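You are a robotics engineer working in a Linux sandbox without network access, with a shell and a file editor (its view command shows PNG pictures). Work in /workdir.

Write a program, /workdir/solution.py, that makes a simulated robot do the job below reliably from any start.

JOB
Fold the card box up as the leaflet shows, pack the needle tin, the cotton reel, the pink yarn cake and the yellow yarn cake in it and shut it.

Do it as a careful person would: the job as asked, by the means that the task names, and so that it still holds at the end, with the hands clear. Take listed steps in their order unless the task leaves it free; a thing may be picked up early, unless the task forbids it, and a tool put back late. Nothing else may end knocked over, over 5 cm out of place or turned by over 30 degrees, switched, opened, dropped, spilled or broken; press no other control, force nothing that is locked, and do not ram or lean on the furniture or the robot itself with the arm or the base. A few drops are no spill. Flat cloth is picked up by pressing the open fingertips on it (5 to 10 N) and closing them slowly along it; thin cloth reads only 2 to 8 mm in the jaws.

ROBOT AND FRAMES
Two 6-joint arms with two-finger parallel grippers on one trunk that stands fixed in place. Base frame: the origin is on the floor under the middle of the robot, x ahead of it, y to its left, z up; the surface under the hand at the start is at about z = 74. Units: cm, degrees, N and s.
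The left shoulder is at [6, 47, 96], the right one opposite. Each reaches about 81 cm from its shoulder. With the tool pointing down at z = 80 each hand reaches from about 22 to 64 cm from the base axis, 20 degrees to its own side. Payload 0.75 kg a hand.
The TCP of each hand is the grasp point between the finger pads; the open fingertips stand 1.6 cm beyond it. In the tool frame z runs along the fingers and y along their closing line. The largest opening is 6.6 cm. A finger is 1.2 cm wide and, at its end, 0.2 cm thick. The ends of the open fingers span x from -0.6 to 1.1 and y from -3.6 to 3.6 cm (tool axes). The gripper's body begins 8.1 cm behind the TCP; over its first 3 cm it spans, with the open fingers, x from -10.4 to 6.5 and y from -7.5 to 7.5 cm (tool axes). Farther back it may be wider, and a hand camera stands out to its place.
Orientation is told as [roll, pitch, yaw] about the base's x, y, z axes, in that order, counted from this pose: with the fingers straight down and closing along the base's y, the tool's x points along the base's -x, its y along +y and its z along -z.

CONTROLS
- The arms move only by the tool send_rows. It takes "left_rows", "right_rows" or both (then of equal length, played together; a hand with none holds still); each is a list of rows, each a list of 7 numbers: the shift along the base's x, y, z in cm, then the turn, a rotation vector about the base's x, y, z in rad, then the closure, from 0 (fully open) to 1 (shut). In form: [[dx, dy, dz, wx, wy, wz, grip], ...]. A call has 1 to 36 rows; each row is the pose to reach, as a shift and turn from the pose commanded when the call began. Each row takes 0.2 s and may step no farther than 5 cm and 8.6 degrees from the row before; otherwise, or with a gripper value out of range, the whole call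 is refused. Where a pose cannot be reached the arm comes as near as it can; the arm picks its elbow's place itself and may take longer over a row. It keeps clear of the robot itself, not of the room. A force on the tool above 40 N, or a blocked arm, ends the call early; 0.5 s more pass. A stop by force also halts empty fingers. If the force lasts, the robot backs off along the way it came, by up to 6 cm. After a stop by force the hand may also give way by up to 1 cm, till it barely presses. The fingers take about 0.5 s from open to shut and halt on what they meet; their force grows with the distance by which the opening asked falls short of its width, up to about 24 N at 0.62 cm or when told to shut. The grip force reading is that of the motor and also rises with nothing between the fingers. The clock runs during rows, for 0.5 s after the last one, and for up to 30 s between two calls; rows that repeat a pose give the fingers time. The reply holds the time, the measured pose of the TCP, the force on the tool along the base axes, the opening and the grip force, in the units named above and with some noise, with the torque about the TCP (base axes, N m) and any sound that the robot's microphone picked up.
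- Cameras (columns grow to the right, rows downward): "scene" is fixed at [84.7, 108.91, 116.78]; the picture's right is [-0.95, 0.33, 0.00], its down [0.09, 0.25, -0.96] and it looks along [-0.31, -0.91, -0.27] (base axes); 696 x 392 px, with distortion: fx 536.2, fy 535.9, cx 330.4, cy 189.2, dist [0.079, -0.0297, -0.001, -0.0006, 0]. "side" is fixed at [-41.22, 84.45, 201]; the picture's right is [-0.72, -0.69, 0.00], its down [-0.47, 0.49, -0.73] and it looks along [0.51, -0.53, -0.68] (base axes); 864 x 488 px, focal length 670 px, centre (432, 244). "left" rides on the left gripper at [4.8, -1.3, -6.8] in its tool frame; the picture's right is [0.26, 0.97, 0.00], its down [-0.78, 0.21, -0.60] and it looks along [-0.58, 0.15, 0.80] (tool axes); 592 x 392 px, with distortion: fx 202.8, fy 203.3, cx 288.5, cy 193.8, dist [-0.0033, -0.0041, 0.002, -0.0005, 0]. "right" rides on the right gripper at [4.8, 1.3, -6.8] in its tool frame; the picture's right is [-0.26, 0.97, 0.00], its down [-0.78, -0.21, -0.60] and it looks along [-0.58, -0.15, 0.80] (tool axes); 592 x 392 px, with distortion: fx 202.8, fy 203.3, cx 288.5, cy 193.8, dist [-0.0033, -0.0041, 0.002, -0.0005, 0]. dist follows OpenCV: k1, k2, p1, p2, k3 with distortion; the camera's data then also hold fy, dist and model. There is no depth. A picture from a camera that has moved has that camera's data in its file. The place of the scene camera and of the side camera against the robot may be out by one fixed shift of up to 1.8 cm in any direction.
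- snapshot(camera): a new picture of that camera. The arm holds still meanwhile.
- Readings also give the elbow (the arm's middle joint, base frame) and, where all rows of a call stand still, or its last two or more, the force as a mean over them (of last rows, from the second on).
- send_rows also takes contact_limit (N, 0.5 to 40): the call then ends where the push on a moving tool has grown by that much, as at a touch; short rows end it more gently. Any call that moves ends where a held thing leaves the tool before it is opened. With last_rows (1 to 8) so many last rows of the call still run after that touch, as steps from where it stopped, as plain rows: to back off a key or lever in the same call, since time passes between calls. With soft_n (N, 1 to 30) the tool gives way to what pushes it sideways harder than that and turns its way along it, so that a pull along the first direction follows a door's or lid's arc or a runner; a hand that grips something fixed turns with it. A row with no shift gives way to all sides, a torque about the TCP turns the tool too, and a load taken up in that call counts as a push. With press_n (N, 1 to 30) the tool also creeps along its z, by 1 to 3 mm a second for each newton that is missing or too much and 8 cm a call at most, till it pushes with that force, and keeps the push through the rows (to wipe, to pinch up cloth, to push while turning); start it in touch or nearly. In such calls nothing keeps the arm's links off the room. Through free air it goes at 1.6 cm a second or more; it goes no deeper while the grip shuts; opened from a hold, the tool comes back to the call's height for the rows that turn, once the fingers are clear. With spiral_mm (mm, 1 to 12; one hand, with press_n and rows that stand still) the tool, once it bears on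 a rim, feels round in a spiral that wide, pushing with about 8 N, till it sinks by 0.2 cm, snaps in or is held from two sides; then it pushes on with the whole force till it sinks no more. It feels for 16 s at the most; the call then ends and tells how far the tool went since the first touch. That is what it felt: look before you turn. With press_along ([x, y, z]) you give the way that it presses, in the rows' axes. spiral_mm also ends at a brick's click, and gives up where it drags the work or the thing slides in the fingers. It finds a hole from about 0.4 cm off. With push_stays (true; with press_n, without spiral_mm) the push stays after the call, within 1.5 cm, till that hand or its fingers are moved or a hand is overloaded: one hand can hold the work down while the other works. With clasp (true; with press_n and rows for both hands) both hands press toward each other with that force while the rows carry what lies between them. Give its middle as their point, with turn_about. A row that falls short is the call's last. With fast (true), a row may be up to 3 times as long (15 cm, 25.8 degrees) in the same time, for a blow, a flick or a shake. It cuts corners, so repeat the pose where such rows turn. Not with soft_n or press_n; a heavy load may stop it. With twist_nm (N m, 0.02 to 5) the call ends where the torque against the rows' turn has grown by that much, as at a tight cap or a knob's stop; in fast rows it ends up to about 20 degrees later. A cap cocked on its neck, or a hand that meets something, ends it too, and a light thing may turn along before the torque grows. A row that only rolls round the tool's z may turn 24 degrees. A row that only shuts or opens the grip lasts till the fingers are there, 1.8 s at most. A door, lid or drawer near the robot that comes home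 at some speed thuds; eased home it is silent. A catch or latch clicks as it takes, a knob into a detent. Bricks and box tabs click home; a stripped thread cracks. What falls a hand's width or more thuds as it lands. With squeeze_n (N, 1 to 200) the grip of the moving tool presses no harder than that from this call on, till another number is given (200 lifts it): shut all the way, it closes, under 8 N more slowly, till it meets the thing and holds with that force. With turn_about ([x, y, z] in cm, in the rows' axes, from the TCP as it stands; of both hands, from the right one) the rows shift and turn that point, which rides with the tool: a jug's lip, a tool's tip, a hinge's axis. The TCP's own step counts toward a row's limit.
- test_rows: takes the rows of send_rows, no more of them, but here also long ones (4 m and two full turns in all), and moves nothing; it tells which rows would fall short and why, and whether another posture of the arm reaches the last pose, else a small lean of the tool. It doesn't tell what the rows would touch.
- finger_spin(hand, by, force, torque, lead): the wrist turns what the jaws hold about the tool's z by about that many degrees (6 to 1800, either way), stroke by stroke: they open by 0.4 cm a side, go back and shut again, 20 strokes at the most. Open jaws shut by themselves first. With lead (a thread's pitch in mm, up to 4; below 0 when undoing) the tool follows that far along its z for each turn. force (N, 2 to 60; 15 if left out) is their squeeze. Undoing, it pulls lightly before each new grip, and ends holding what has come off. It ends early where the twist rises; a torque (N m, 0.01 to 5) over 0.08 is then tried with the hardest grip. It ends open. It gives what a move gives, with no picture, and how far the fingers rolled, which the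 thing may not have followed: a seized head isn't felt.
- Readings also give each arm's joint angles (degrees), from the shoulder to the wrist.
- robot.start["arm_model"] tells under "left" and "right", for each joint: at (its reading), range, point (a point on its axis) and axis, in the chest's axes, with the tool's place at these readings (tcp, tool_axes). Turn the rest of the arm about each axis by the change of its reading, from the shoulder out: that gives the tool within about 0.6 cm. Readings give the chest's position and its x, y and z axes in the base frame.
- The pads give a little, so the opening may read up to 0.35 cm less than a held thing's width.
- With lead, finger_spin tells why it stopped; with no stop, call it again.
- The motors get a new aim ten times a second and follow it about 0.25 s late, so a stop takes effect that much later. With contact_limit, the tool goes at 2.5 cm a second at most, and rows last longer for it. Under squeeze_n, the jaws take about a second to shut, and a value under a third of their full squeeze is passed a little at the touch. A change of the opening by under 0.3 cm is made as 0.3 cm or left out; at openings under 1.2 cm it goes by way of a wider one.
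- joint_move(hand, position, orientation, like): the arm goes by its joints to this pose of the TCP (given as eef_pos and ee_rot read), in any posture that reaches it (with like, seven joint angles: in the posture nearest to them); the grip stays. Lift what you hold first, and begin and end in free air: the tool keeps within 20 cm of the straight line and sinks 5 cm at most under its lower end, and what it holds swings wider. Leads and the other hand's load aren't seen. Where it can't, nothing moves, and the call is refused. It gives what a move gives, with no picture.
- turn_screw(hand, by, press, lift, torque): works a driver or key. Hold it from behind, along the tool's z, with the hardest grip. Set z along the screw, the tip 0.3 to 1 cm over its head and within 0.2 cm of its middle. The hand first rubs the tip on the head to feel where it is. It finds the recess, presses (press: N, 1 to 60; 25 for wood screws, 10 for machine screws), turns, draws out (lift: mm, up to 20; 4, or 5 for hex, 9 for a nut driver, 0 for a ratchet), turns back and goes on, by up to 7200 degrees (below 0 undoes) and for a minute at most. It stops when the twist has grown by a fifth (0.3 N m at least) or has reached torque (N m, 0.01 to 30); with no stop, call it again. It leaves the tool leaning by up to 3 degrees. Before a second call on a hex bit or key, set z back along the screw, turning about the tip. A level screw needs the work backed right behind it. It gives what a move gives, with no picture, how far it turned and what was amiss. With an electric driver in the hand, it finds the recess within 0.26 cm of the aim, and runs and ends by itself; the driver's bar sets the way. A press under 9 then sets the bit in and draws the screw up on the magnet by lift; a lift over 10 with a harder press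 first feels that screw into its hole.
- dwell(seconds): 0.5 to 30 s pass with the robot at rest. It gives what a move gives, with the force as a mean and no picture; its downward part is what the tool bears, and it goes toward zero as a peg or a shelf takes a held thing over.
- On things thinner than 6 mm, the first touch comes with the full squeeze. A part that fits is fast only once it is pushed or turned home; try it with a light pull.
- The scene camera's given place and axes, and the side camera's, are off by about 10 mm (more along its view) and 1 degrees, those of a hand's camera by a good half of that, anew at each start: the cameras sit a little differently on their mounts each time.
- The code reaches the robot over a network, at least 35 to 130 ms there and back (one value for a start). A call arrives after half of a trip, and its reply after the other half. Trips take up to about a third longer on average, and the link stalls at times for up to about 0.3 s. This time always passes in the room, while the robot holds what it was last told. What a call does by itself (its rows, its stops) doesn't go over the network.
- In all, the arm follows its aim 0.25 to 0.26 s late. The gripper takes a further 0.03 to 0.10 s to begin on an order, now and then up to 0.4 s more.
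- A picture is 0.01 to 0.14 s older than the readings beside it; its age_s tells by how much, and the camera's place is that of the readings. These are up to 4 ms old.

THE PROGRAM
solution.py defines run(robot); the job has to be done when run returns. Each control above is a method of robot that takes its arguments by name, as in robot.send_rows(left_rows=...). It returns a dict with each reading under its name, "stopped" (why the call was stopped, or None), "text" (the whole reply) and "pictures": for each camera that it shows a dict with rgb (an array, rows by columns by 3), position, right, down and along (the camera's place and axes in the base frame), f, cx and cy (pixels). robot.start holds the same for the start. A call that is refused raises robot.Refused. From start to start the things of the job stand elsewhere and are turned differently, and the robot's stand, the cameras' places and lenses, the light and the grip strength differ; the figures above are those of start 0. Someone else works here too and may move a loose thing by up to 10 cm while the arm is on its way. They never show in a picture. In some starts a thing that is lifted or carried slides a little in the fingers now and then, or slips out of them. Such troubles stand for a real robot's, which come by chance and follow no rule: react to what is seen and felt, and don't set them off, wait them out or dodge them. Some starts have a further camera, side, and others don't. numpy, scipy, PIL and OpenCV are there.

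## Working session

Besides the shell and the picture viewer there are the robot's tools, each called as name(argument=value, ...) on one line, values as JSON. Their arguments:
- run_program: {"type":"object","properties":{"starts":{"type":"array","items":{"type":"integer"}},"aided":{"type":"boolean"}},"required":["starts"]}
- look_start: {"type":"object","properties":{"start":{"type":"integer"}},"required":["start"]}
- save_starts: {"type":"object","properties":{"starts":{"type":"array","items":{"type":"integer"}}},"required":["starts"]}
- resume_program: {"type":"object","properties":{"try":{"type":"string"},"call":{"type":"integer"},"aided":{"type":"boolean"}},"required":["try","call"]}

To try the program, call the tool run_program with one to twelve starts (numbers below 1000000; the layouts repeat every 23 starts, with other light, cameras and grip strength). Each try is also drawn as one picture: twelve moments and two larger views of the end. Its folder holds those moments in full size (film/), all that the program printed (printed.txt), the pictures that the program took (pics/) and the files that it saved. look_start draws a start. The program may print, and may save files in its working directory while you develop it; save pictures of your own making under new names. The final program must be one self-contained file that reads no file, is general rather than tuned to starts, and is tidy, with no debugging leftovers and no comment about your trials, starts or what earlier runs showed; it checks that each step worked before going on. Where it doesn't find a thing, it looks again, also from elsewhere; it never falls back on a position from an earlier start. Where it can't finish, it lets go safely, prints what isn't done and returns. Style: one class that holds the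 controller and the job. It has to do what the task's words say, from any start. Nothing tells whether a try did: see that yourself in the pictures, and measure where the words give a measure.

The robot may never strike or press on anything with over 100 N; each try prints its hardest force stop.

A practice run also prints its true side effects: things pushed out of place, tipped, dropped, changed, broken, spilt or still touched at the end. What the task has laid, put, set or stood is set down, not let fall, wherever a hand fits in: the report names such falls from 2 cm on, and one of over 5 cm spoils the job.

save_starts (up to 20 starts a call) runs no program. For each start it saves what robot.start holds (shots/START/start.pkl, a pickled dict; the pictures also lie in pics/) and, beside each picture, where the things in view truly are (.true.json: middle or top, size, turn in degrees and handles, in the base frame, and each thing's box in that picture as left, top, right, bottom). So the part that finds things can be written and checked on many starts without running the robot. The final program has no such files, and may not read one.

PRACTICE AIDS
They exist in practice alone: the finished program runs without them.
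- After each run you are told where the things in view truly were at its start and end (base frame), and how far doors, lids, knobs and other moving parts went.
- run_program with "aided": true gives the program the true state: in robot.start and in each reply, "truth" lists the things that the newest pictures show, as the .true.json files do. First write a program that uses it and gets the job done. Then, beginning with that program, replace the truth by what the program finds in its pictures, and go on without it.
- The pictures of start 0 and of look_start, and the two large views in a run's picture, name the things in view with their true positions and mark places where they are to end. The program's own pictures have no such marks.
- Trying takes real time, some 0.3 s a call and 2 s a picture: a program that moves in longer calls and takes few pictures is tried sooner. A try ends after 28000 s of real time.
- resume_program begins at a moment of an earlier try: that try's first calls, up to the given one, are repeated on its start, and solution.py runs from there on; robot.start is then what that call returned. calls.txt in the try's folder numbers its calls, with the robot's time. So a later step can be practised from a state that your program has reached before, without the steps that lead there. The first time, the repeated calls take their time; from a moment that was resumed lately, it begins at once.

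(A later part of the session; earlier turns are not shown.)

```bash
cd /workdir && sed -n 420,900p solution.py
```

```text
        bright = on_table[on_table[:, 2] > np.percentile(on_table[:, 2], 97) - 0.25]
        tints, unclipped = bright - bright[:, 2:], bright.max(axis=1) < np.log(250)
        if unclipped.mean() > 0.1:
            self.tints[hand] = np.median(tints[unclipped], axis=0)
        logs -= np.median(bright[:, 2]) + self.tints.get(hand, np.median(tints, axis=0))
        view.redness, view.yellowness = logs[..., 0] - logs[..., 1], logs[..., 1] - logs[..., 2]
        view.light = logs.mean(axis=2)
        warmth = view.redness + view.yellowness + 0.14 * view.light
        card = (warmth > 0.19) & (view.light > -2.2)
        table = (warmth < 0.15) & (view.light > -0.75) & (np.abs(view.redness) < 0.15)
        view.kinds = (card * INSIDE + table * OUTSIDE).astype(np.float32)
        edge = [(self.table_edge, y, self.origin[2]) for y in range(-70, 71, 2)]
        far = [(90, y, self.origin[2]) for y in range(70, -71, -2)]
        view.kinds *= self.filled(view, [np.array(edge + far)])
        return view

    @staticmethod
    def mount(hand, error):
        """The hand camera's place and axes in the tool frame."""
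        k = HANDS[hand]
        along = unit(vec(-0.577, 0.153 * k, 0.802))
        right = unit(np.cross(vec(-0.776, 0.205 * k, -0.597), along))
        axes = np.column_stack([right, np.cross(along, right), along])
        return vec(4.76, -1.27 * k, -6.75) + error[:3], rot(*error[3:]) @ axes

    def place_camera(self, view, offsets, mount_error):
        tcp, tool = self.arm(view.hand, view.joints + offsets)[:2]
        place, axes = self.mount(view.hand, mount_error)
        view.place, view.axes = tcp + tool @ place, tool @ axes

    @staticmethod
    def lens(view, points):
        """The pixels of points in the camera's own frame."""
        flat = points[..., :2] / np.maximum(points[..., 2:], 1e-2)
        x, y = flat[..., 0], flat[..., 1]
        r = np.minimum(x * x + y * y, 4.0)
        k1, k2, p1, p2, k3 = view.dist
        gain = 1 + r * (k1 + r * (k2 + r * k3)) + 2 * np.clip(p1 * y + p2 * x, -0.1, 0.1)
        return (flat * gain[..., None] + r[..., None] * vec(p2, p1)) * view.focal + view.centre

    def pixels(self, view, points):
        return self.lens(view, (points - view.place) @ view.axes)

    def rectified(self, view, image, xs, ys):
        """An image as it lies on the table, with x down the rows and y along them."""
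        grid = np.stack(np.meshgrid(xs, ys, [self.origin[2]], indexing='ij'), axis=-1)[:, :, 0]
        pixels = np.clip(self.pixels(view, grid), -9, 9999).astype(np.float32)
        return cv2.remap(image, pixels, None, cv2.INTER_NEAREST)

    def filled(self, view, polygons):
        mask = np.zeros(view.light.shape, np.uint8)
        for polygon in polygons:
            pixels = np.clip(self.pixels(view, polygon), -2e4, 2e4)
            cv2.fillPoly(mask, [np.round(pixels * 16).astype(np.int32)], 1, shift=4)
        return mask

    @staticmethod
    def sampled(image, pixels, order=0):
        return map_coordinates(image, [pixels[..., 1], pixels[..., 0]], order=order)

    def find_edges(self, image, kinds, pixels, normals, reach):
        """The strongest step from a dark inside to a bright outside along each normal."""
        steps = np.arange(-reach - 3, reach + 3.1, 0.5)
        line = pixels[:, None] + steps[:, None] * normals[:, None]
        values, kind = self.sampled(image, line, 1), self.sampled(kinds, line)
        rise = values[:, 8:-4] - values[:, 4:-8]
        usable = rise * (kind[:, :-12] == INSIDE) * (kind[:, 12:] == OUTSIDE)
        best = np.clip(usable.argmax(axis=1), 1, rise.shape[1] - 2)
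        rows = np.arange(len(best))
        before, peak, after = (rise[rows, best + i] for i in (-1, 0, 1))
        fine = np.clip((before - after) / np.minimum(2 * (before - 2 * peak + after), -1e-6), -1, 1)
        return pixels + (steps[best + 6] + fine / 2)[:, None] * normals, usable[rows, best] > 15

    # The box in pictures.

    @staticmethod
    def shape(angles):
        """Each panel's rim, the rim's direction and the inner face's normal in the box frame."""
        parts = {None: SimpleNamespace(turn=np.eye(3), shift=vec(0, 0, HALF_CARD))}
        for name, flat in PANELS.items():
            parent, fold = parts[flat.parent], rot(*angles[name] * flat.axis)
            turn = parent.turn @ fold
            shift = parent.shift + parent.turn @ (flat.crease - fold @ flat.crease)
            parts[name] = SimpleNamespace(turn=turn, shift=shift, rim=flat.rim @ turn.T + shift,
                                          along=flat.along @ turn.T,
                                          face=np.tile(turn[:, 2], (len(flat.rim), 1)))
        del parts[None]
        return parts

    def box_mask(self, view, angles, origin, axes):
        return self.filled(view, [origin + (part.rim + s * HALF_CARD * part.face) @ axes.T
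                                  for part in self.shape(angles).values() for s in (1, -1)])

    def silhouette(self, view, angles, origin, axes, panels):
        """The rim points that border the box's image: which, on what face, and their normals."""
        parts = self.shape(angles)
        rim, along, face = (np.vstack([getattr(parts[name], field) for name in panels])
                            for field in ('rim', 'along', 'face'))
        outward, sight = np.cross(along, face), (view.place - origin) @ axes - rim
        depth = -HALF_CARD * np.sign((sight * outward).sum(1) * (sight * face).sum(1))[:, None]
        edge = rim + depth * face
        here, ahead, outside = (self.pixels(view, origin + (edge + shift) @ axes.T)
                                for shift in (0, 0.05 * along, 0.1 * outward + depth * face))
        normals = unit(ahead - here)[:, ::-1] * vec(1, -1)
        normals *= np.sign(((outside - here) * normals).sum(1))[:, None]
        free = 1 - self.box_mask(view, angles, origin, axes)
        chosen = self.sampled(free, here + 2.5 * normals) * self.sampled(free, here + 6 * normals)
        chosen = np.flatnonzero(chosen)
        return chosen, depth[chosen], normals[chosen]

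    def fit_box(self, view, expected, panels, hinges=(), reach=12, floating=False):
        """Match the edges of some panels: by the box's place, some hinges and, if the camera's
        pose is in doubt, the box's height and tilt."""
        doubt = 1.0 if floating else 1e-3
        spread = np.r_[3, 3, 3 * doubt, 6 * doubt, 6 * doubt, 8, np.full(len(hinges), 10.0)]

        def state(x):
            folds = {name: expected[name] + more for name, more in zip(hinges, x[6:])}
            return {**expected, **folds}, self.origin + x[:3], rot(*x[3:6]) @ self.axes

        def points(x):
            parts = self.shape(state(x)[0])
            rim = np.vstack([parts[name].rim for name in panels])[chosen]
            return rim + depth * np.vstack([parts[name].face for name in panels])[chosen]

        def pixels(x):
            _, origin, axes = state(x)
            return self.pixels(view, origin + points(x) @ axes.T)

        def misfit(x):
            return ((pixels(x) - found) * normals).sum(1)

        x = np.zeros(len(spread))
        for span in (span for span in (30, 20, 12, 8, 5, 3, 3) if span <= reach):
            chosen, depth, normals = self.silhouette(view, *state(x), panels)
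            found, seen = self.find_edges(view.sharp[..., 2], view.kinds, pixels(x), normals, span)
            x, sigma = robust_step(misfit, x, spread, span / 5, 0.2 * seen)
        good = seen & (np.abs(misfit(x)) < 1.5)
        inner, outer = (self.sampled(view.kinds, pixels(x) + k * normals) for k in (-3, 3))
        angles, origin, axes = state(x)
        return SimpleNamespace(angles=angles, origin=origin, axes=axes, sigma=sigma, view=view,
                               share=good.sum() / max((good | (inner * outer != 0)).sum(), 20),
                               points=points(x)[good], found=found[good], normals=normals[good])

    def cover(self, view, angles, origin, axes):
        """How well the box covers the card in a picture, less a little for unexpected folds."""
        change = sum(abs(angles[name] - self.angles[name]) for name in PANELS)
        return (view.kinds * self.box_mask(view, angles, origin, axes)).sum() - 2 * change

    def search_box(self, views, turns, radius):
        """Move and turn the box frame to where the box's outline best fits pictures."""
        xs, ys = np.arange(-20, 110), np.arange(-85, 86)
        ground = np.clip(sum(self.rectified(view, view.kinds, xs, ys) for view in views), -1, 1)
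        eye = (views[0].place - self.origin) @ self.axes
        outlines = [eye[:2] + (part.rim[:, :2] - eye[:2]) * eye[2] / (eye[2] - part.rim[:, 2:])
                    for part in self.shape(self.angles).values()]
        far = np.hypot(*np.meshgrid(xs[45:-45] - self.origin[0], ys[45:-45] - self.origin[1],
                                    indexing='ij')) > radius
        best = (-np.inf,)
        for turn in turns:
            axes = rot(z=turn) @ self.axes
            body = np.zeros((91, 91), np.uint8)
            for outline in outlines:
                corners = (outline @ axes[:2, :2].T + 45)[:, ::-1]
                cv2.fillPoly(body, [np.round(corners * 16).astype(np.int32)], 1, shift=4)
            ring = cv2.dilate(body, np.ones((7, 7))) - body
            pattern = (body / body.sum() - ring / ring.sum()).astype(np.float32)
            scores = cv2.matchTemplate(ground, pattern, cv2.TM_CCORR) - 9 * far
            i, j = np.unravel_index(scores.argmax(), scores.shape)
            if scores[i, j] > best[0]:
                best = scores[i, j], vec(xs[i + 45], ys[j + 45], self.origin[2]), axes
        _, self.origin, self.axes = best

    def look(self, hand, x, y, hinges=(), panels=tuple(PANELS), guesses=()):
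        """Find the box anew from above a place on it, and how far some hinges are folded."""
        def carried(name):
            return name is not None and (name in hinges or carried(PANELS[name].parent))

        steady = [name for name in panels if not carried(name)]
        guesses = guesses or [{name: angle} for name in hinges for angle in range(0, 111, 5)]
        home = 1 if hand == self.back else -1
        for part, higher, camera in ((1, 0, 90), (1, 0, 90), (0, 5, 135), (0, 8, 180), (0, 4, 90)):
            tip = vec(part * x, y, max(17, self.clear_height()) + higher)
            self.travel(hand, Way(tip, lean(0, 0, camera * home), OPEN), hold=2)
            view = self.snapshot(hand)
            before = self.origin
            if self.match_box(view, steady, panels, hinges, guesses):
                if np.linalg.norm(self.origin - before) < 3:
                    return view
            else:
                known = self.origin, self.axes
                self.search_box([view], range(-45, 46, 3), 14)
                if not self.match_box(view, steady, panels, hinges, guesses):
                    self.origin, self.axes = known
        raise RuntimeError('the box is not to be seen')

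    def match_box(self, view, steady, panels, hinges, guesses):
        """Fit the box from the folds expected and from the guess that suits the picture best."""
        known = self.origin, self.axes
        if hinges and steady:
            fit = self.fit_box(view, self.angles, steady)
            if fit.share > 0.7:
                self.origin, self.axes = fit.origin, fit.axes
        guess = max(({**self.angles, **guess} for guess in [{}, *guesses]),
                    key=lambda angles: self.cover(view, angles, self.origin, self.axes))
        fits = [self.fit_box(view, angles, panels, hinges)
                for angles in [guess] + [self.angles] * (guess != self.angles)]
        fit = max(fits, key=lambda fit: self.cover(view, fit.angles, fit.origin, fit.axes))
        if fit.share < 0.65 or fit.sigma[:2].max() > 0.3 or fit.sigma[5] > 1:
            self.origin, self.axes = known
            return False
        self.origin, self.axes, self.angles = fit.origin, fit.axes, fit.angles
        return True

    # Calibration.

    def fit_fingers(self, view):
        """Match the open fingers' edges, which tie the camera to the fingertips."""
        points, along = [], []
        for s in (1, -1):
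            for start, direction, sense, span in (
                    (vec(0.84, 3.585 * s, 1.63), vec(0.204, 0.426 * s, -1), -s, (0.3, 3, 14)),
                    (vec(0, 3.3 * s, 1.63), vec(-1, 0, 0), s, (-0.3, 0.3, 6)),
                    (vec(-0.12, 3.3 * s, 1.63), vec(-0.36, 0.099 * s, -1), s, (0.3, 5, 20))):
                points += [start + t * direction for t in np.linspace(*span)]
                along += [sense * direction] * span[2]
        points, along = np.array(points), np.array(along)

        def pixels(error, shift=0):
            place, axes = self.mount(view.hand, error)
            return self.lens(view, (points + shift - place) @ axes)

        def misfit(error):
            return ((pixels(error) - found) * normals).sum(1)[seen]

        red = view.sharp[..., 0]
        kinds = np.where(red < 100, INSIDE, OUTSIDE)
        error = np.zeros(6)
        for reach in (30, 20, 12, 8, 5, 3, 3):
            normals = unit(pixels(error, 0.02 * along) - pixels(error))[:, ::-1] * vec(-1, 1)
            found, seen = self.find_edges(red, kinds, pixels(error), normals, reach)
            error, _ = robust_step(misfit, error, MOUNT_SPREAD, reach / 5, 0.5)
        return error, misfit

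    def calibrate(self, fits, fingers):
        """Find the joints' offsets, the cameras' mounts and the blank's place from all pictures."""
        def split(x):
            offsets, mounts = (dict(zip(HANDS, part)) for part in x[:24].reshape(2, 2, 6))
            return offsets, mounts, self.origin + x[24:27], rot(z=x[27]) @ self.axes

        def misfit(x):
            offsets, mounts, origin, axes = split(x)
            errors = [fingers[hand](mounts[hand]) for hand in HANDS]
            for fit in fits:
                self.place_camera(fit.view, offsets[fit.view.hand], mounts[fit.view.hand])
                pixels = self.pixels(fit.view, origin + fit.points @ axes.T)
                errors.append(((pixels - fit.found) * fit.normals).sum(1))
            return np.concatenate(errors)

        weight = np.concatenate([np.full(len(fingers[hand](np.zeros(6))), 1.0) for hand in HANDS]
                                + [np.full(len(fit.points), 0.1) for fit in fits])
        spread = np.r_[OFFSET_SPREAD, OFFSET_SPREAD, MOUNT_SPREAD, MOUNT_SPREAD, 5, 5, 0.2, 10]
        x = np.r_[(*self.offsets.values(), *self.mounts.values(), np.zeros(4))]
        for scale in (8, 4, 2, 1, 1):
            x, _ = robust_step(misfit, x, spread, scale, weight)
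        error = np.median(np.abs(misfit(x)))
        self.offsets, self.mounts, self.origin, self.axes = split(x)
        return error

    # The things in pictures.

    @staticmethod
    def coloured(view, name, margin=0.0):
        thing = THINGS[name]
        return ((view.redness > thing.redness[0]) & (view.redness < thing.redness[1])
                & (view.yellowness > thing.yellowness[0] + margin)
                & (view.yellowness < thing.yellowness[1]) & (view.light > -1.7)).astype(np.uint8)

    def shows_in_box(self, view, name):
        """Whether a thing's top is seen over the box's floor; the reel is told by its hole."""
        steps, top = np.arange(-6.6, 6.7, 0.2), THINGS[name].height + 2 * HALF_CARD
        spots = np.array([(x, y, top) for x in steps for y in steps])
        radius = 0.8 if name == 'needle tin' else 1.2
        middle, ring = (self.pixels(view, self.origin + points @ self.axes.T)
                        for points in (spots, spots[:, None] + radius * COMPASS))
        share = self.sampled(self.coloured(view, name), ring).mean(1)
        if name == 'cotton reel':
            hole = self.sampled(view.light, ring).min(1) - self.sampled(view.light, middle)
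            return ((share > 0.5) & (hole > 0.25)).any()
        return share.max() > 0.75

    def find_thing(self, view, name):
        """The places where a thing's colour and outline fit: (x, y, turn) and the misfit.  After a
        slip the tin may stand on its long edge."""
        found = []
        for margin in (0.0, 0.11) if name == 'cotton reel' else (0.0,):
            coloured = self.coloured(view, name, margin)
            mask = cv2.morphologyEx(coloured, cv2.MORPH_OPEN, np.ones((3, 3)))
            mask = cv2.dilate(mask, cv2.getStructuringElement(cv2.MORPH_CROSS, (3, 3)))
            for contour in cv2.findContours(mask, cv2.RETR_EXTERNAL, cv2.CHAIN_APPROX_NONE)[0]:
                hull = cv2.convexHull(contour)
                inside = cv2.fillConvexPoly(np.zeros_like(mask), hull, 1) > 0
                if 60 < inside.sum() < 2e4 and coloured[inside].mean() > 0.55:
                    for roll in (0, 90) if name == 'needle tin' else (0,):
                        found += self.fit_thing(view, name, hull[:, 0].astype(float), roll)
        return sorted(found, key=lambda sighting: sighting[1])

    def fit_thing(self, view, name, hull, roll):
        """Match how far a blob and the thing's image extend in each direction."""
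        thing = THINGS[name]
        tall = thing.width if roll else thing.height
        top = self.origin[2] + tall
        camera = np.array([[view.focal[0], 0, view.centre[0]], [0, view.focal[1], view.centre[1]],
                           [0, 0, 1]])
        rays = cv2.undistortPoints(hull[:, None], camera, view.dist)[:, 0]
        rays = np.column_stack([rays, np.ones(len(rays))]) @ view.axes.T
        if rays[:, 2].max() > -0.3:
            return []
        blob = view.place[:2] + rays[:, :2] * (top - view.place[2]) / rays[:, 2:]
        compass = COMPASS[:, :2]
        extent, farthest = (blob @ compass.T).max(0), hull[(blob @ compass.T).argmax(0)]
        beyond = farthest + 3 * unit(farthest - hull.mean(0))
        unhidden = ((view.light > -1.15) | (np.abs(view.redness) > 0.25)).astype(np.uint8)
        clear = self.sampled(cv2.erode(unhidden, np.ones((3, 3))), beyond) > 0
        rim = COMPASS * thing.width / 2
        if thing.length > thing.width:
            rim = rim * 0.2 + np.sign(COMPASS) * vec(thing.length - 0.6, thing.width - 0.6, 0) / 2
        faces = np.array([rim + vec(0, 0, s * thing.height / 2) for s in (1, -1)]) @ rot(x=roll).T

        def misfit(x):
            middle = vec(*start[:2] + x[:2], top - tall / 2)
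            sight = middle + faces @ rot(z=start[2] + x[2]).T - view.place
            shadow = view.place[:2] + sight[..., :2] * (top - view.place[2]) / sight[..., 2:]
            reach = (shadow @ compass.T).max(1)
            least = reach[0] if name == 'cotton reel' else reach.max(0)
            return (extent + x[3] - np.clip(extent + x[3], least, reach.max(0)))[clear]

        if clear.sum() < (20 if name == 'cotton reel' else 14):
            return []
        centre, (length, width), turn = cv2.minAreaRect(blob.astype(np.float32))
        start = vec(*centre, turn if length > width else turn + 90)
        x = np.zeros(4)
        for scale in (1, 0.5, 0.3, 0.2):
            x, _ = robust_step(misfit, x, vec(5, 5, 30, 0.03), scale)
        place = start + x[:3]
        distance = np.linalg.norm(vec(*place[:2], top) - view.place)
        error = np.sqrt(np.mean(misfit(x) ** 2)) / (0.15 + 0.004 * distance)
        if name == 'cotton reel':
            rings = vec(*place[:2], top) + np.array([1.2 * COMPASS, 0.3 * COMPASS])
            wood, dark = self.sampled(view.light, self.pixels(view, rings))
            error += dark.min() > wood.min() - 0.05
        on_table = 12 < place[0] < 85 and abs(place[1]) < 68
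        return [(place, error + distance / 100 + roll / 300)] if error < 1 and on_table else []

    # Getting ready.

    def until(self, done, act, tries=4):
        """Act and check till a step has worked; after a mishap, back off and begin with a look."""
        for attempt in range(tries + 1):
            try:
                if done():
                    return
                if attempt < tries:
                    act(attempt)
            except (RuntimeError, self.robot.Refused):
                self.back_off()
        raise RuntimeError('it did not work in several tries')

    def post(self, hand, place, leaning):
        """A way in the box frame from one in the base frame that is given for the left hand."""
        k = HANDS[hand]
        tool = lean(k * leaning[0], leaning[1], k * leaning[2])
        return Way(self.in_box_frame((place[0], k * place[1])) + vec(0, 0, place[2]),
                   self.axes.T @ tool * vec(1, self.mirror, 1), OPEN)

    def survey(self):
        """Look round with both hands, find the blank and calibrate the arms on it."""
        views = [self.read_picture(hand, self.robot.start['pictures'][hand]) for hand in HANDS]
        for hand in HANDS:
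            self.travel(hand, self.post(hand, *SURVEY[-1]))
        for posts in (SURVEY, SEARCH, SURVEY):
            for hand in HANDS:
                for post in posts:
                    self.travel(hand, self.post(hand, *post), hold=2)
                    views.append(self.snapshot(hand))
                self.travel(hand, self.post(hand, *SURVEY[-1]))
            if self.find_blank(views):
                self.surveyed = views
                return
            views = []
        raise RuntimeError('the blank is not to be seen')

    def fit_blank(self, views, reach):
        fits = [self.fit_box(view, self.angles, PANELS, (), reach, floating=True) for view in views]
        return [fit for fit in fits if fit.share > 0.8 and len(fit.points) > 25]

    def find_blank(self, views):
        fingers = {}
        for hand in HANDS:
            matches = [self.fit_fingers(view) for view in views if view.hand == hand][-3:]
            self.mounts[hand], fingers[hand] = max(
                matches, key=lambda match: (np.abs(match[1](match[0])) < 1).sum())
        for view in views:
            self.place_camera(view, self.offsets[view.hand], self.mounts[view.hand])
        guesses = []
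        for mirror in (1, -1):
            self.origin, self.axes = vec(42, 0, TABLE_HEIGHT), np.diag(vec(1, mirror, 1))
            self.search_box(views, range(-90, 91, 3), 35)
            guesses.append((sum(fit.share ** 4 for fit in self.fit_blank(views, 30)),
                            mirror, self.origin, self.axes))
        _, self.mirror, self.origin, self.axes = max(guesses)
        self.front, self.back = ('right', 'left')[::self.mirror]
        for reach in (30, 12, 5):
            fits = self.fit_blank(views, reach)
            error = self.calibrate(fits, fingers)
            for view in views:
                self.place_camera(view, self.offsets[view.hand], self.mounts[view.hand])
        self.find_table_edge(views)
        counts = [sum(fit.view.hand == hand for fit in fits) for hand in HANDS]
        return error < 1 and min(counts) >= 3

    def find_table_edge(self, views):
        """Find the line from which on all pictures agree in showing the table's top."""
        xs, ys = np.arange(15, 38, 0.5), np.arange(-50, 51)
        seen, table = np.zeros(len(xs)), np.zeros(len(xs))
        for view in views:
            blank = cv2.dilate(self.box_mask(view, self.angles, self.origin, self.axes),
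                               np.ones((9, 9)))
            lit = (view.light > -0.9) * (1 - blank)
            seen += self.rectified(view, lit, xs, ys).sum(1)
            table += self.rectified(view, lit * (view.kinds == OUTSIDE), xs, ys).sum(1)
        self.table_edge = xs[np.argmax(table > 0.88 * seen)]

    def find_things(self):
        for name in THINGS:
            sightings = [sighting for view in self.surveyed
                         for sighting in self.find_thing(view, name)]
            if sightings:
                self.places[name] = min(sightings, key=lambda sighting: sighting[1])[0]
            else:
                self.search_thing(name)

    def search_thing(self, name):
        """Look for a thing from place after place, first on the side where it was last seen."""
        last = self.places.get(name, np.zeros(3))[1]
        for hand in sorted(HANDS, key=lambda hand: -HANDS[hand] * last):
            for other in HANDS:
                self.stand_by(other)
            for post in SEARCH:
                self.travel(hand, self.post(hand, *post), hold=2)
                sightings = self.find_thing(self.snapshot(hand), name)
                if sightings:
                    self.places[name] = sightings[0][0]
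                    self.stand_by(hand)
                    return
        raise RuntimeError(f'the {name} is not to be seen')

    def in_the_way(self, name, place):
        """Whether a thing there is in the work area or in the blank's way to it."""
        radius = THINGS[name].length / 2
        spot = place[:2] * vec(1, self.mirror)
        if np.linalg.norm(spot - np.clip(spot, *WORK_AREA)) < radius:
            return True
        shift, turn = self.way_to(FOLDING_Y, near=True)
        rim = np.vstack([flat.rim for flat in PANELS.values()])
        swept = np.vstack([rim @ rot(z=part * turn).T + part * shift
                           for part in np.linspace(0.2, 1, 9)])
        return np.linalg.norm(swept - self.in_box_frame(place), axis=1).min() < radius + 2.5

    def parking_place(self, name):
        """The nearest bare spot of table that is out of the way."""
        here = self.places[name]
        others = [place[:2] for other, place in self.places.items() if other != name]
        spots = [vec(x, np.sign(here[1]) * y) for x in range(30, 55, 2) for y in range(34, 53, 2)]
        for spot in sorted(spots, key=lambda spot: np.linalg.norm(spot - here[:2])):
            if (spot[0] > self.table_edge + 6 and not self.in_the_way(name, spot * vec(1, 0.95))
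                    and all(np.linalg.norm(spot - other) > 11 for other in others)):
                return spot
        raise RuntimeError(f'there is no room to put the {name} aside')

    def clear_work_area(self):
```

```bash
cd /workdir && sed -n 900,1250p solution.py
```

```text
    def clear_work_area(self):
        def blocking():
            return [name for name, place in self.places.items() if self.in_the_way(name, place)]

        def put_aside(_):
            name = blocking()[0]
            hand = self.sight_thing(name)
            if name in blocking():
                spot = self.parking_place(name)
                self.pick_up(hand, name)
                self.carry(hand, name, self.in_box_frame(spot), 4.5)
        self.until(lambda: not blocking(), put_aside, 10)
        for hand in HANDS:
            self.stand_by(hand)

    # Moving the box.

    def way_to(self, y, near):
        """The shift and the turn, in the box frame, that put the box square at its work place:
        near the robot to reach its far panels, else with room and table round its near ones."""
        x = NEAR_X if near else max(FAR_X, self.table_edge + 11)
        return self.in_box_frame((x, self.mirror * y)), heading(self.axes[0])

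    def bring_box(self, y, look, near=False):
        for _ in range(8):
            shift, turn = self.way_to(y, near)
            if (np.abs(self.axes @ shift)[:2] < (0.9, 1.8)).all() and abs(turn) < 4:
                return
            slide = self.pull_tray if self.angles['inner wall'] > 45 else self.drag_blank
            slide(shift, turn)
            self.origin, self.axes = self.origin + self.axes @ shift, self.axes @ rot(z=turn)
            for hand in HANDS:
                self.stand_by(hand)
            look()
        raise RuntimeError('the box does not slide into place')

    def drag_blank(self, shift, turn):
        """Slide the blank under the fingertips of both hands, which outrun it a little.

        It turns much more readily while it slides, so a short way gets a detour.
        """
        detour = vec(0, -np.clip(abs(turn) - np.linalg.norm(shift), 0, 4), 0)
        ways = {}
        for hand, y in ((self.back, 18), (self.front, -4)):
            self.press(hand, 0, y, lean(0, 0, 180), 0, 8)
            path = [1.15 * part * shift + (1 - abs(2 * part - 1)) * detour
                    + rot(z=1.3 * part * turn) @ vec(0, y, 0.45) for part in np.linspace(0, 1, 7)]
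            ways[hand] = [Way(tip, push=1.3 * unit(tip - before) + vec(0, 0, -8))
                          for before, tip in zip(path, path[1:])]
            ways[hand] += [Way(push=vec(0, 0, -8)), Way(push=NO_PUSH)]
        self.move(ways, step=1)
        self.move({hand: [Way(self.aim(hand).tip + vec(0, 0, 8))] for hand in HANDS})

    def grip_tray(self):
        self.travel(self.front, Way(TRAY_GRIP + vec(0, 0, 5), lean(0, 0, 180), 3.3))
        self.go(self.front, Way(TRAY_GRIP), Way(opening=0), hold=3)
        if not 0.5 < self.gap(self.front) < 1.3:
            raise RuntimeError('the front wall is not between the fingers')

    def pull_tray(self, shift, turn):
        self.stand_by(self.back, 38)
        self.grip_tray()
        self.go(self.front, Way(shift + rot(z=turn) @ TRAY_GRIP, lean(0, 0, 180 + turn)), step=1.2,
                hold=2)
        self.go(self.front, Way(opening=2.6), hold=2)

    # Folding.

    def fold_flank(self, name, hand, y, crease, width, roll, opening, most, seconds):
        """Fold a side or a wing while the other hand holds the card down.

        The outer fingertip lifts the panel's edge by friction, then bends the panel far past
        upright, since the crease springs back by two fifths.
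        """
        s = name[1]
        home, holder = (1, self.front) if hand == self.back else (-1, self.back)

        def at(out, up, push=(0, 0), roll=roll, tilt=0, gap=opening, aside=0):
            outer = vec(s * (crease + out), y + home * aside, up + 0.48 * sind(tilt))
            return Way(outer - vec(s * cosd(roll), 0, -sind(roll)) * gap / 2,
                       rot(y=s * roll) @ lean(90 * home, tilt, 90 * home), gap,
                       vec(-s * push[0], 0, push[1]))

        def bending(angle, force=1):
            force *= 2.5 + max(angle - 120, 0) / 30
            out, up = rot(z=angle)[:2, :2] @ vec(width - 1.25, -HALF_CARD) + vec(0, HALF_CARD)
            return at(out, up, force * vec(sind(angle), cosd(angle)), 0, 30, 2.5, 1.5)

        def go(ways, brace=0, **pace):
            held = [Way(push=vec(s * brace, 0, -20))] * len(ways)
            self.move({hand: ways, holder: held}, **pace)

        def lift(rest, force, angles):
            edge, below = width * cosd(rest), max(width * sind(rest) - 0.15, 0)
            go([at(edge + 0.7, 0.9), at(edge + 0.6, 0.3), at(edge + 0.55, 0, (0, -2))], step=1.5,
               hold=2)
            go([at(edge - 0.22, 0, (3, -2)), at(edge - 0.22, 0.15, (force, 0))], 0.6 * force,
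               step=0.3, hold=3)
            go([at(width * cosd(a) - 0.22, width * sind(a) - below, (force, 0)) for a in angles],
               0.6 * force, step=0.33, hold=2)

        rest = max(self.angles[name], 0)
        out = width + 0.7 if rest < 40 else width * cosd(rest - 20) + 1
        self.travel(hand, at(out, 9, gap=opening if rest < 40 else OPEN))
        if not self.push[holder].any():
            self.press(holder, -s * 4.3, y + 1.5, lean(90, 38, 90), 0, 20)
        if rest < 7:
            lift(0, 6.5, (10, 32))
            go([at(width + 0.9, 3)], step=1.5)
            rest = 12
        if rest < 40:
            lift(rest, 4.5, np.linspace(rest, 52, 4)[1:])
            if rest < 22 and s * (self.aim(hand).tip - self.tip(hand))[0] > 1.7:
                go([at(width + 1.5, 5)], step=1.5)
                return
        else:
            go([at(out, 2.5, gap=OPEN)])
        go([at(width * (0.9 * cosd(a) + 0.1 * (cosd(a) - sind(a) + part)) + HALF_CARD * sind(a),
               width * part, (force, 0), 0, tilt, gap)
            for a, part, force, tilt, gap in ((55, 0.62, 4, 13, 0.75 * opening),
                                              (72, 0.66, 3, 30, 2.5))], step=0.6)
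        go([bending(a) for a in np.linspace(90, most, 5)], step=0.6, hold=2)
        told = most
        for _ in range(5):
            tip = self.tip(hand)
            reached = heading((s * tip[0] - crease + 1.25, tip[2] - 0.38)) + 1
            if reached > most - 2.5:
                break
            told = min(told + most - reached, most + 30)
            go([bending(told)], step=0.3, hold=2)
        self.wait(seconds)
        go([bending(a, 0) for a in np.linspace(most - 10, 100, 3)]
           + [at(1.6, up, (0, 0), 0, 30, 2.5) for up in (width - 1, 8)], step=1.2)
        self.angles[name] = min(0.59 * reached, 96.5)

    def fold_side(self, s):
        """Bend a side till it stays upright: if it leans out, its ears jam under the wall's top."""
        name = 'side', s
        panels = [part for part in PANELS if part[0] not in ('front ear', 'back ear')]
        look = partial(self.look, self.front, 4 * s, -13, [name], panels)

        def done():
            self.stand_by(self.back)
            look()
            return self.angles[name] > 87.5

        def act(_):
            self.bring_box(FOLDING_Y, look, near=s > 0)
            most, seconds = next(bend for below, *bend in SIDE_BENDS if self.angles[name] < below)
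            self.fold_flank(name, self.front, -6.5 if s > 0 else -2, 8.15, 5.32, 3.5, OPEN, most,
                            seconds)
        self.until(done, act, 8)

    def fold_ear(self, name):
        """Take an ear between the fingers and swing it in, far past square."""
        s = name[1]
        k, hand, holder = (1, self.back, self.front) if name[0] == 'back ear' else (
            -1, self.front, self.back)
        look = partial(self.look, hand, 3 * s, 13 * k, [name],
                       [part for part in PANELS if part == name or part[0] != name[0]],
                       [{name: angle} for angle in range(-50, 111, 5)])

        def at(angle, height=3.2, opening=0.0):
            wall = 8.15 + (height - HALF_CARD) * cosd(self.angles['side', s])
            return Way(vec(s * (wall - 4.5 * sind(angle)), k * (8.31 + 4.5 * cosd(angle)), height),
                       lean(0, 0, k * s * (90 + max(angle, -8))), opening)

        def done():
            look()
            return self.angles[name] > 80

        def act(attempt):
            if not self.push[holder].any():
                self.bring_box(FOLDING_Y, look)
                self.press(holder, 0, -11.5 * k, lean(-90 * k, 38, -90 * k), OPEN, 20)
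            rest, most = self.angles[name], 156 + 3 * attempt
            start = max(rest, -8)
            self.travel(hand, at(rest, 7.5, 5.5))
            self.go(hand, at(rest, 3.2, 5.5), at(start, 3.2, 1.5), at(start), step=1.5, hold=2)
            if not 0.08 < self.gap(hand) < 0.5:
                raise RuntimeError('the ear is not between the fingers')
            self.go(hand, *map(at, np.linspace(start, most, 26)), hold=20)
            self.go(hand, *map(at, np.linspace(most, 90, 11)), at(90, 3.2, 2.4), at(90, 3.2, 2.4),
                    at(90, 7.5, 2.4), step=1.5)
            self.angles[name] = 90.0
        self.until(done, act)

    def fold_ears(self):
        """The ears start out splayed, the more so the farther their side was bent."""
        ends = {'front ear': self.back, 'back ear': self.front}
        for end in ends:
            for s in (-1, 1):
                self.angles[end, s] = -3.3 * max(self.angles['side', s] - 83, 0)
        for end, idle in ends.items():
            self.stand_by(idle)
            for s in (-1, 1):
                self.fold_ear((end, s))

    def at_front(self, out, up, roll=3.5, opening=OPEN, push=(0, 0), finger=1):
        """The front hand's outer (1) or inner (-1) fingertip, from the front wall's crease."""
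        middle = vec(0, -8.66 - out, up) + finger * vec(0, cosd(roll), sind(roll)) * opening / 2
        return Way(middle, rot(x=roll) @ lean(0, 0, 180), opening, vec(0, *push))

    def work_front(self, ways, brace=0, down=25, **pace):
        held = [Way(push=vec(0, -brace, -down))] * len(ways)
        self.move({self.front: ways, self.back: held}, **pace)

    def hold_floor(self, look):
        if not self.push[self.back].any():
            self.bring_box(FOLDING_Y, look)
            self.press(self.back, 0, 7, lean(90, 38, 90), 0, 25)

    def raise_front_wall(self):
        """Lift the front strip's edge by friction, roll the fingertip under it and raise it."""
        at, go = self.at_front, self.work_front
        look = partial(self.look, self.front, 0, -15, ['front wall'])

        def done():
            look()
            return self.angles['front wall'] > 33

        def act(attempt):
            self.hold_floor(look)
            force = 3.5 + 0.7 * attempt
            self.travel(self.front, at(11.7, 8))
            go([at(11.7, 1), at(11.7, 0.3), at(11.7, 0.3)], step=2)
            go([at(11.7, 0, push=(0, -4))], step=1, hold=1)
            go([at(10.9, 0, push=(force, -4)), at(10.8, 1.2, 12, push=(force, 0))], 3, step=0.33)
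            go([at(10.2, 2.8, 35, push=(2.5, 0.5))], 3, step=0.4)
            go([at(9.7 * cosd(a) + HALF_CARD * sind(a), HALF_CARD + 9.7 * sind(a), roll,
                   push=1.5 * vec(sind(a), cosd(a)))
                for a, roll in ((25, 50), (45, 45), (65, 35), (90, 30))], step=0.7, hold=3)
            go([at(5, 8.3, 30), at(9, 6, 30), at(15.5, 5, 30)])
            self.angles['front wall'] = 42.0
        self.stand_by(self.back)
        self.until(done, act)

    def lock_front_wall(self):
        """Roll the inner wall over the ears and press its tabs into the floor's slots."""
        at, go = self.at_front, partial(self.work_front, down=17)

        def on_inner_wall(angle):
            top = min(0.85 * angle, 90)
            return (vec(0, 5.46) + 0.66 * vec(-sind(top), cosd(top))
                    + rot(z=angle)[:2, :2] @ vec(HALF_CARD, 3.4))

        def astride(angle, outer, force, shift=(0, 0)):
            span = on_inner_wall(angle) - vec(0.1, outer)
            return at(*(on_inner_wall(angle) + shift), heading((-span[0], span[1])),
                      np.hypot(*span), (0, -force), -1)

        def bend_inner_wall():
            low = min(self.angles['front wall'] - 7, 60)
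            self.travel(self.front, at(15.5, 3, 30))
            go([at(9.5 * cosd(low) + 0.4, 9.5 * sind(low), 30, 4.8, finger=-1)]
               + [at(9.3 * cosd(a) + 0.4, 9.3 * sind(a), 30, 4.8, 1.5 * vec(sind(a), cosd(a)), -1)
                  for a in np.linspace(low, 90, 4)[1:]], step=0.9)
            go([at(*(on_inner_wall(a) + vec(0.2, 0)), 30, 4.8, 2 * vec(cosd(a), -sind(a)), -1)
                for a in (20, 40, 60, 75)], step=0.6)

        def done():
            self.look(self.front, 0, -9, ['front wall'])
            return self.angles['front wall'] > 78 and 'click' in self.sounds

        def act(attempt):
            self.hold_floor(lambda: self.look(self.front, 0, -9))
            if self.angles['inner wall']:
                self.travel(self.front, astride(90, 3.2, 0, (8, 0.6)))
                go([astride(90, 3.2, 0, (0, 0.6))], step=0.8)
            else:
                bend_inner_wall()
            self.angles.update(TRAY_FOLDS)
            for stage in ((90, 3.2, 3), (105, 2.8, 5), (120, 2.5, 5), (135, 2.2, 4), (150, 2.0, 3),
                          (165, 1.8, 2)):
                go([astride(*stage)], step=0.4)
            go([at(-2.7, 0.9, 0, 2.9, (0, -2), -1)], step=0.4)
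            pinch = at(-0.33, 0.9, 0, 0, (0, -2))
            go([at(-1.5, 0.9, 0, 1.7, (0, -2), -1), pinch], step=0.3, hold=4)
            go([pinch], hold=8, squeeze_n=5 + attempt)
            go([at(-0.33, 0.4, 0, 0, (0, -14 - 2 * attempt))], step=0.2, hold=3)
            go([at(-0.33, 0.5, 0, 1.1, (0, -2), 0)], hold=4, squeeze_n=200)
            go([at(-0.33, 0.9, 0, 3, finger=0), at(-0.33, 7, 0, 3, finger=0)])
            if 'click' in self.sounds:
                go([Way(vec(0, -7.85, 8), lean(0, 0, 270), OPEN), Way(vec(0, -7.85, 5.9))], hold=2)
                go([Way(vec(0, -7.85, 5.7), push=vec(0, 0, -20))], hold=4)
                go([Way(vec(0, -7.85, 9), push=NO_PUSH)])
        self.sounds = ''
        self.until(done, act)
        self.angles.update(TRAY_FOLDS)
        self.stand_by(self.back)

    @staticmethod
    def on_lid(wall, lid, along, off):
        """A point along the lid from its crease and off its middle plane, toward the inside."""
        crease = vec(0, 8.66, HALF_CARD) + rot(x=wall) @ vec(0, 5.28, 0)
        return crease + rot(x=wall + lid) @ vec(0, along, off)

    def look_at_tray(self):
        return self.look(self.front, 0, -8, ['back wall'])

    def fold_back_wall(self):
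        """Tip the tray back so that the lid stays off the table, then raise the lid from below."""
        crease = vec(0, 8.66, 0)

        def tipped(angle):
            return Way(crease + rot(x=-angle) @ (TRAY_GRIP - crease),
                       rot(x=-angle) @ lean(0, 0, 180))

        def raised(*steps):
            return [Way(self.on_lid(angle, 0, along, -0.3)) for angle, along in steps]

        def done():
            self.stand_by(self.front)
            self.look(self.back, 0, 24, ['back wall'])
            return self.angles['back wall'] > 17

        def act(attempt):
            self.stand_by(self.back)
            self.look_at_tray()
            self.bring_box(LID_Y, self.look_at_tray, near=True)
            self.travel(self.back, Way(vec(0, 38, 16), lean(90, 50, 90), 0))
            self.grip_tray()
            most = 46 + 3 * attempt
            self.go(self.front, *map(tipped, np.linspace(0, most, 5)), step=1.5, hold=15)
            self.go(self.front, *map(tipped, np.linspace(most, 0, 5)), Way(push=vec(0, 0, -3)),
                    step=1.5, hold=3)
            self.go(self.back, Way(vec(0, 37, 0.9)), Way(vec(0, 29, 0.9)), step=1.5)
            self.go(self.back, *raised((10, 15), (20, 15), (35, 14.8), (50, 14.5), (65, 14),
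                                       (80, 13.5), (88, 13.5)), step=1.2, hold=10)
            self.go(self.back, *raised((80, 13.8), (65, 13.8), (50, 13.8), (35, 13.8)),
                    Way(vec(0, 34, 8)), Way(vec(0, 38, 18)), step=1.5)
            self.go(self.front, Way(opening=2.6, push=NO_PUSH), hold=2)
            self.angles['back wall'] = 25.0
        self.until(done, act)

    def fold_on_lid(self, name, s, along, least, fold):
        """Fold a wing or the flap while the front hand holds the lid flat on the table."""
        def arc(*angles):
            return [Way(self.on_lid(angle, 0, along, 0.3) - vec(4 * s, 0, 0)) for angle in angles]

        def look_at_lid():
            self.stand_by(self.front)
            self.look(self.back, 0, 24, ['back wall'])

        def done():
            nonlocal rest
            if not self.push[self.front].any():
                look_at_lid()
                self.bring_box(LID_Y, look_at_lid, near=s > 0)
                self.stand_by(self.back, 38)
                rest = self.angles['back wall']
```

```bash
cd /workdir && sed -n 1250,1529p solution.py; ls runs | tail -30
```

```text
                rest = self.angles['back wall']
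                self.travel(self.front, arc(50)[0]._replace(tool=lean(270, 38, 270), opening=0))
                self.go(self.front, *arc(35, 25, 15, 5, 0), Way(push=vec(0, 0, -20)), step=1.5)
                self.angles['back wall'] = 0.0
            self.look(self.back, 4 * s, 30, [name], LID_PANELS)
            return self.angles[name] > least

        rest = self.angles['back wall']
        self.until(done, fold, 7)
        self.stand_by(self.back, 38)
        self.go(self.front, Way(push=NO_PUSH), *arc(5, 15, 25, 35, 50), step=1.5)
        self.angles['back wall'] = rest

    def fold_wing(self, s):
        name = 'wing', s

        def fold(attempt):
            more = 4 * attempt if self.angles[name] > 70 else 0
            self.fold_flank(name, self.back, 24.5, 7.7, 4.52, 10, 4.5, 158 + more, 7)
        self.fold_on_lid(name, s, 9.56, 88, fold)

    def fold_flap(self):
        """Fold the flap not quite square, so that it will bear on the front wall from inside."""
        width = 4.58

        def at(out, up, roll=3.5, opening=OPEN, push=(0, 0)):
            middle = vec(0, 30.25 + out, up) + vec(0, -cosd(roll), sind(roll)) * opening / 2
            return Way(middle, rot(x=-roll) @ lean(0, 0, 180), opening, vec(0, -push[0], push[1]))

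        def bending(angle, roll=30, opening=5, force=3.5):
            out, up = rot(z=angle)[:2, :2] @ vec(width - 1.3, -HALF_CARD) + vec(0, HALF_CARD)
            return at(out, up, roll, opening, force * vec(sind(angle), cosd(angle)))

        def go(ways, brace=0, **pace):
            held = [Way(push=vec(0, brace, -25))] * len(ways)
            self.move({self.back: ways, self.front: held}, **pace)

        def fold(attempt):
            force = 4 + 0.8 * attempt
            outside = [at(width + 0.6, 1), at(width + 0.6, 0.3), at(width + 0.6, 0, push=(0, -4))]
            touch = at(width - 0.22, 0, push=(force, -4))
            self.travel(self.back, at(width + 0.6, 9))
            go(outside, step=1.5, hold=1)
            go([touch] + [at(width * cosd(a) - 0.22, width * sind(a), push=(force, 0))
                          for a in (10, 20, 30)], 3, step=0.33, hold=3)
            go([at(width + 1.2, 3)] + outside, step=1.5, hold=1)
            go([touch, at(width - 0.3, 0.6, 12, push=(force, 0)),
                at(width - 0.7, 1.2, 35, push=(3.5, 1))], 3, step=0.25)
            go([at(width - 1.7, 1.9, 45, push=(3, 1.5))], 3, step=0.25)
            go([bending(60, 40, OPEN), bending(90, 30, OPEN), bending(118)], step=0.5, hold=2)
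            self.wait(3)
            go([bending(90, force=0), bending(60, force=0), at(4, width - 1.5, 30, 5),
                at(7, 7, 30, 5)], step=1.2)
            self.angles['flap'] = 73.0
        self.fold_on_lid('flap', 0, 3.6, 52, fold)

    # Packing.

    def grasp(self, hand, name):
        """The way at which the hand can take a thing with least risk of touching anything else."""
        thing, place = THINGS[name], self.places[name]
        target = vec(*place[:2], self.origin[2] + 0.9)
        inward = heading(SHOULDER[hand] - target)
        cameras = (place[2], place[2] + 180) if thing.length > thing.width else (
            inward + np.arange(0, 360, 15))
        body = np.array([(x, y, z) for x, half, z in ((-11.8, 3, -11), (6, 3, -8.5), (0, 7.6, -8.5))
                         for y in (half, -half)])
        others = [other[:2] for key, other in self.places.items() if key != name]
        leanings = [(inward, tilt) for tilt in (0, 10, 20, 30, 40, 48, -10, -20)]
        choices = []
        for camera in cameras:
            for toward, tilt in leanings + [(0, 12), (0, 22)]:
                tool = lean(toward, tilt, camera)
                wrist = target - tool @ (FINGERTIP + vec(0, 0, WRIST_TO_TCP)) - SHOULDER[hand]
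                roll = abs(wrapped(camera - inward))
                if np.linalg.norm(wrist) > WRIST_REACH - 0.5 or roll > 160:
                    continue
                points = target + body @ tool.T
                leaflet = np.minimum(points[:, 0] - 55, 32 - np.abs(points[:, 1])).max()
                fingers = [target[:2] + s * 4.2 * tool[:2, 1] for s in (1, -1)]
                room = min([np.linalg.norm(f - other) for f in fingers for other in others] + [6])
                overhang = (leaflet, np.abs(points[:, 1]).max() - 60, 20 - points[:, 0].min())
                cost = (abs(tilt) / 10 + 20 * abs(tool[2, 1]) + roll / 90 - 2 * room
                        + np.maximum(overhang, 0).sum())
                choices.append((cost, Way(self.in_box_frame(place) + vec(0, 0, 0.9),
                                          self.axes.T @ tool * vec(1, self.mirror, 1), OPEN)))
        for _, way in sorted(choices, key=lambda choice: choice[0]):
            if self.within_reach(hand, way):
                return way
        raise RuntimeError(f'the {name} is out of reach')

    def within_reach(self, hand, way):
        rows = []
        final = self.joints_for(hand, way.tip, way.tool)
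        above = self.joints_for(hand, way.tip + vec(0, 0, 10), way.tool)
        for joints in ((self.goal[hand] + above) / 2, above, final):
            load = self.deflection(hand, joints, NO_PUSH)
            rows.append(self.as_row(hand, *self.arm(hand, joints + load / 2)[:2], 0.0))
        return 'fall short' not in self.robot.test_rows(**{hand + '_rows': rows})['text']

    def sight_thing(self, name):
        """Bring the nearer hand over a thing, ready to take it, and make sure of its place: from
        there or, if it doesn't show from there, by a search."""
        confirmed = False
        for _ in range(6):
            expected = self.places[name]
            hand, other = ('left', 'right') if expected[1] > 0 else ('right', 'left')
            if abs((self.origin + self.axes @ self.aim(other).tip)[1] - expected[1]) < 35:
                self.stand_by(other)
            way = self.grasp(hand, name)
            self.travel(hand, way._replace(tip=way.tip - 9 * way.tool[:, 2]), hold=2)
            sightings = self.find_thing(self.snapshot(hand), name)
            if sightings:
                self.places[name] = sightings[0][0]
            elif confirmed:
                return hand
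            else:
                self.search_thing(name)
            confirmed = np.linalg.norm((self.places[name] - expected)[:2]) < 1.5
            if confirmed and sightings:
                return hand
        raise RuntimeError(f'the {name} does not stay in view')

    def holds(self, hand, name):
        return any(abs(self.gap(hand) - grip) < 0.55 for grip in THINGS[name].grips)

    def pick_up(self, hand, name):
        way = self.grasp(hand, name)
        ahead = way.tool[:, 2]
        self.go(hand, *[way._replace(tip=way.tip - back * ahead) for back in (9, 3)], hold=1)
        self.go(hand, way._replace(tip=2 * way.tip - self.tip(hand) - 3 * ahead), step=1.5)
        self.go(hand, Way(opening=0), hold=6, squeeze_n=8)
        if not self.holds(hand, name):
            raise RuntimeError(f'the {name} is not between the fingers')

    def carry(self, hand, name, goal, height, tool=None):
        """Carry the held thing at a height, set it down and let go of it."""
        start, goal = self.aim(hand).tip, goal + vec(0, 0, 0.9)
        self.carrying = True
        try:
            self.go(hand, Way(vec(*start[:2], height)), Way(vec(*goal[:2], height), tool))
            self.go(hand, Way(goal + vec(0, 0, 2)), Way(goal), step=1.5, hold=2)
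        finally:
            self.carrying = False
            self.places[name][:2] = (self.origin + self.axes @ self.tip(hand))[:2]
        if not self.holds(hand, name):
            raise RuntimeError(f'the {name} has slipped')
        self.go(hand, Way(opening=min(self.gap(hand) + 1.4, OPEN)), hold=3, squeeze_n=200)
        self.go(hand, Way(goal + vec(0, 0, 8)))

    def pack(self, name):
        """A thing is in if it was held till it stood on the box's floor, or if it's seen there."""
        def done():
            self.stand_by(self.back)
            view = self.look_at_tray()
            away = np.abs(self.in_box_frame(self.places[name])).max()
            return (set_down and away < 6) or (away < 22 and self.shows_in_box(view, name))

        def act(_):
            nonlocal set_down
            set_down = False
            if len(self.places) == len(THINGS):
                self.bring_box(PACKING_Y, self.look_at_tray)
            hand = self.sight_thing(name)
            x, y = THINGS[name].slot
            self.stand_by(self.front if hand == self.back else self.back)
            self.pick_up(hand, name)
            self.carry(hand, name, vec(x, self.mirror * y + 0.15, 2 * HALF_CARD),
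                       self.clear_height() + 1 if hand == self.back else 9, lean(0, 0, 180))
            set_down = True

        set_down = False
        self.until(done, act, 6)
        del self.places[name]

    # Shutting.

    def shut_lid(self):
        """Raise the back wall, fold the lid over it and tuck the flap in behind the front wall."""
        def behind(tip, tilt, opening):
            return Way(tip + vec(0, cosd(tilt), -sind(tilt)) * opening / 2, lean(90, tilt, 180),
                       opening)

        def astride(lid, height=4.6, y=8.75):
            wall = vec(0, y, height)
            top = min((self.on_lid(90, lid, along, -HALF_CARD) for along in np.arange(3, 8, 0.02)),
                      key=lambda point: abs(np.linalg.norm(point - wall) - 6.5))
            return Way((wall + top) / 2, lean(90, heading((y - top[1], top[2] - height)), 180), 6.5)

        def on_flap(lid, flap, along):
            crease = self.on_lid(90, lid, 16.31, 0)
            return Way(crease + rot(x=90 + lid + flap) @ vec(0, along, -0.45))

        def look():
            self.stand_by(self.back)
            return self.look(self.front, 0, -12, ['back wall', 'lid'], guesses=LID_STATES)

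        def done():
            covered = not self.shows_in_box(look(), 'needle tin')
            return covered and self.angles['back wall'] + self.angles['lid'] > 171

        def check_lid_is_down():
            if self.tip(self.back)[2] > self.aim(self.back).tip[2] + 0.65:
                raise RuntimeError('the lid does not come down')

        def tuck():
            front, back = self.front, self.back
            self.bring_box(PACKING_Y, look)
            self.travel(back, behind(vec(0, 33, 4), 50, 0) if self.angles['lid'] < 25
                        else astride(48, 4.4, 10.4)._replace(tip=vec(0, 22, 7)))
            self.travel(front, Way(vec(0, -12, 6), lean(270, 55, 270), 4))
            self.go(front, Way(vec(0, -8.95, 3.5)), step=1.5)
            if self.angles['lid'] < 25:
                walls = np.linspace(self.angles['back wall'] - 10, 90, 7)
                self.go(back, *[behind(self.on_lid(wall, 0, 13.5, -0.3), 50, 0) for wall in walls],
                        step=1.2)
                self.go(back, *[behind(self.on_lid(90, lid, along, -0.2), tilt, opening)
                                for lid, along, tilt, opening
                                in ((15, 12, 50, 0), (28, 9, 48, 3), (38, 5.8, 42, 6.5))], step=0.8)
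            self.angles.update(LID_STATES[1])
            self.go(back, astride(48, 4.4, 10.4), astride(58, 4.3, 10), astride(64, 4.3, 9),
                    astride(69), step=0.8, hold=2)
            check_lid_is_down()
            self.go(front, Way(vec(0, -13, 4.5)), Way(vec(0, -13, 11.5)), on_flap(69, 30, 3),
                    step=1.2)
            self.go(front, *[on_flap(69, flap, 3) for flap in (55, 75, 95, 114)], step=0.5, hold=2)
            self.move({front: [on_flap(76, 111, 2.6), on_flap(80, 106, 1.8)],
                       back: [astride(76, 4.4), astride(80, 4.4)]}, step=0.25, hold=2)
            check_lid_is_down()
            self.go(front, Way(vec(0, -10, 7)), Way(vec(0, -14, 10)), step=1)

        def act(_):
            leaving = astride(91.5, 4.2).tip + vec(0, 2, 3)
            if self.angles['back wall'] + self.angles['lid'] < 155:
                tuck()
            else:
                self.travel(self.back, astride(84, 4.3)._replace(tip=leaving))
                self.travel(self.front, Way(vec(0, -14, 10), lean(270, 55, 270), 4))
            self.go(self.back, astride(84, 4.3), astride(90, 4.3), astride(91.5, 4.2), step=0.25)
            self.angles.update(LID_STATES[-1])
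            self.go(self.front, Way(vec(0, -6, 9), lean(270, 30, 270)))
            self.go(self.front, Way(vec(0, -6, 5.5)), Way(push=vec(0, 0, -6)), step=0.5)
            self.wait(15)
            self.go(self.back, Way(leaving - vec(0, 1.3, 2.7)), Way(leaving), step=0.5)
            self.go(self.front, Way(vec(0, -6, 8), push=NO_PUSH), step=0.5)
        self.until(done, act, 6)
        self.stand_by(self.front)

    # The job.

    def steps(self):
        return [('find the blank', self.survey),
                ('find the things', self.find_things),
                ('clear the work area', self.clear_work_area),
                ('fold up the far side', partial(self.fold_side, 1)),
                ('fold up the near side', partial(self.fold_side, -1)),
                ('fold in the ears', self.fold_ears),
                ('raise the front wall', self.raise_front_wall),
                ('lock the front wall', self.lock_front_wall),
                ('fold the back wall', self.fold_back_wall),
                ('fold the far wing', partial(self.fold_wing, 1)),
                ('fold the near wing', partial(self.fold_wing, -1)),
                ('fold the flap', self.fold_flap),
                *[(f'pack the {name}', partial(self.pack, name)) for name in THINGS],
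                ('shut the lid', self.shut_lid)]

    def run(self):
        steps = self.steps()
        for index, (_, step) in enumerate(steps):
            try:
                step()
            except (RuntimeError, self.robot.Refused) as trouble:
                self.back_off()
                print(f'Not done, as {trouble}:', ', '.join(name for name, _ in steps[index:]))
                return
        print('The box is folded, packed and shut.')


def run(robot):
    BoxPacker(robot).run()
113_start144
114_start144
115_start144
116_start144
117_start147
117_start148
117_start150
117_start151
117_start152
117_start153
117_start154
117_start155
117_start156
117_start157
117_start158
117_start167
118_start148
119_start148
120_start159
120_start160
120_start161
120_start162
120_start163
120_start164
120_start165
120_start166
120_start168
120_start169
120_start172
120_start190
```

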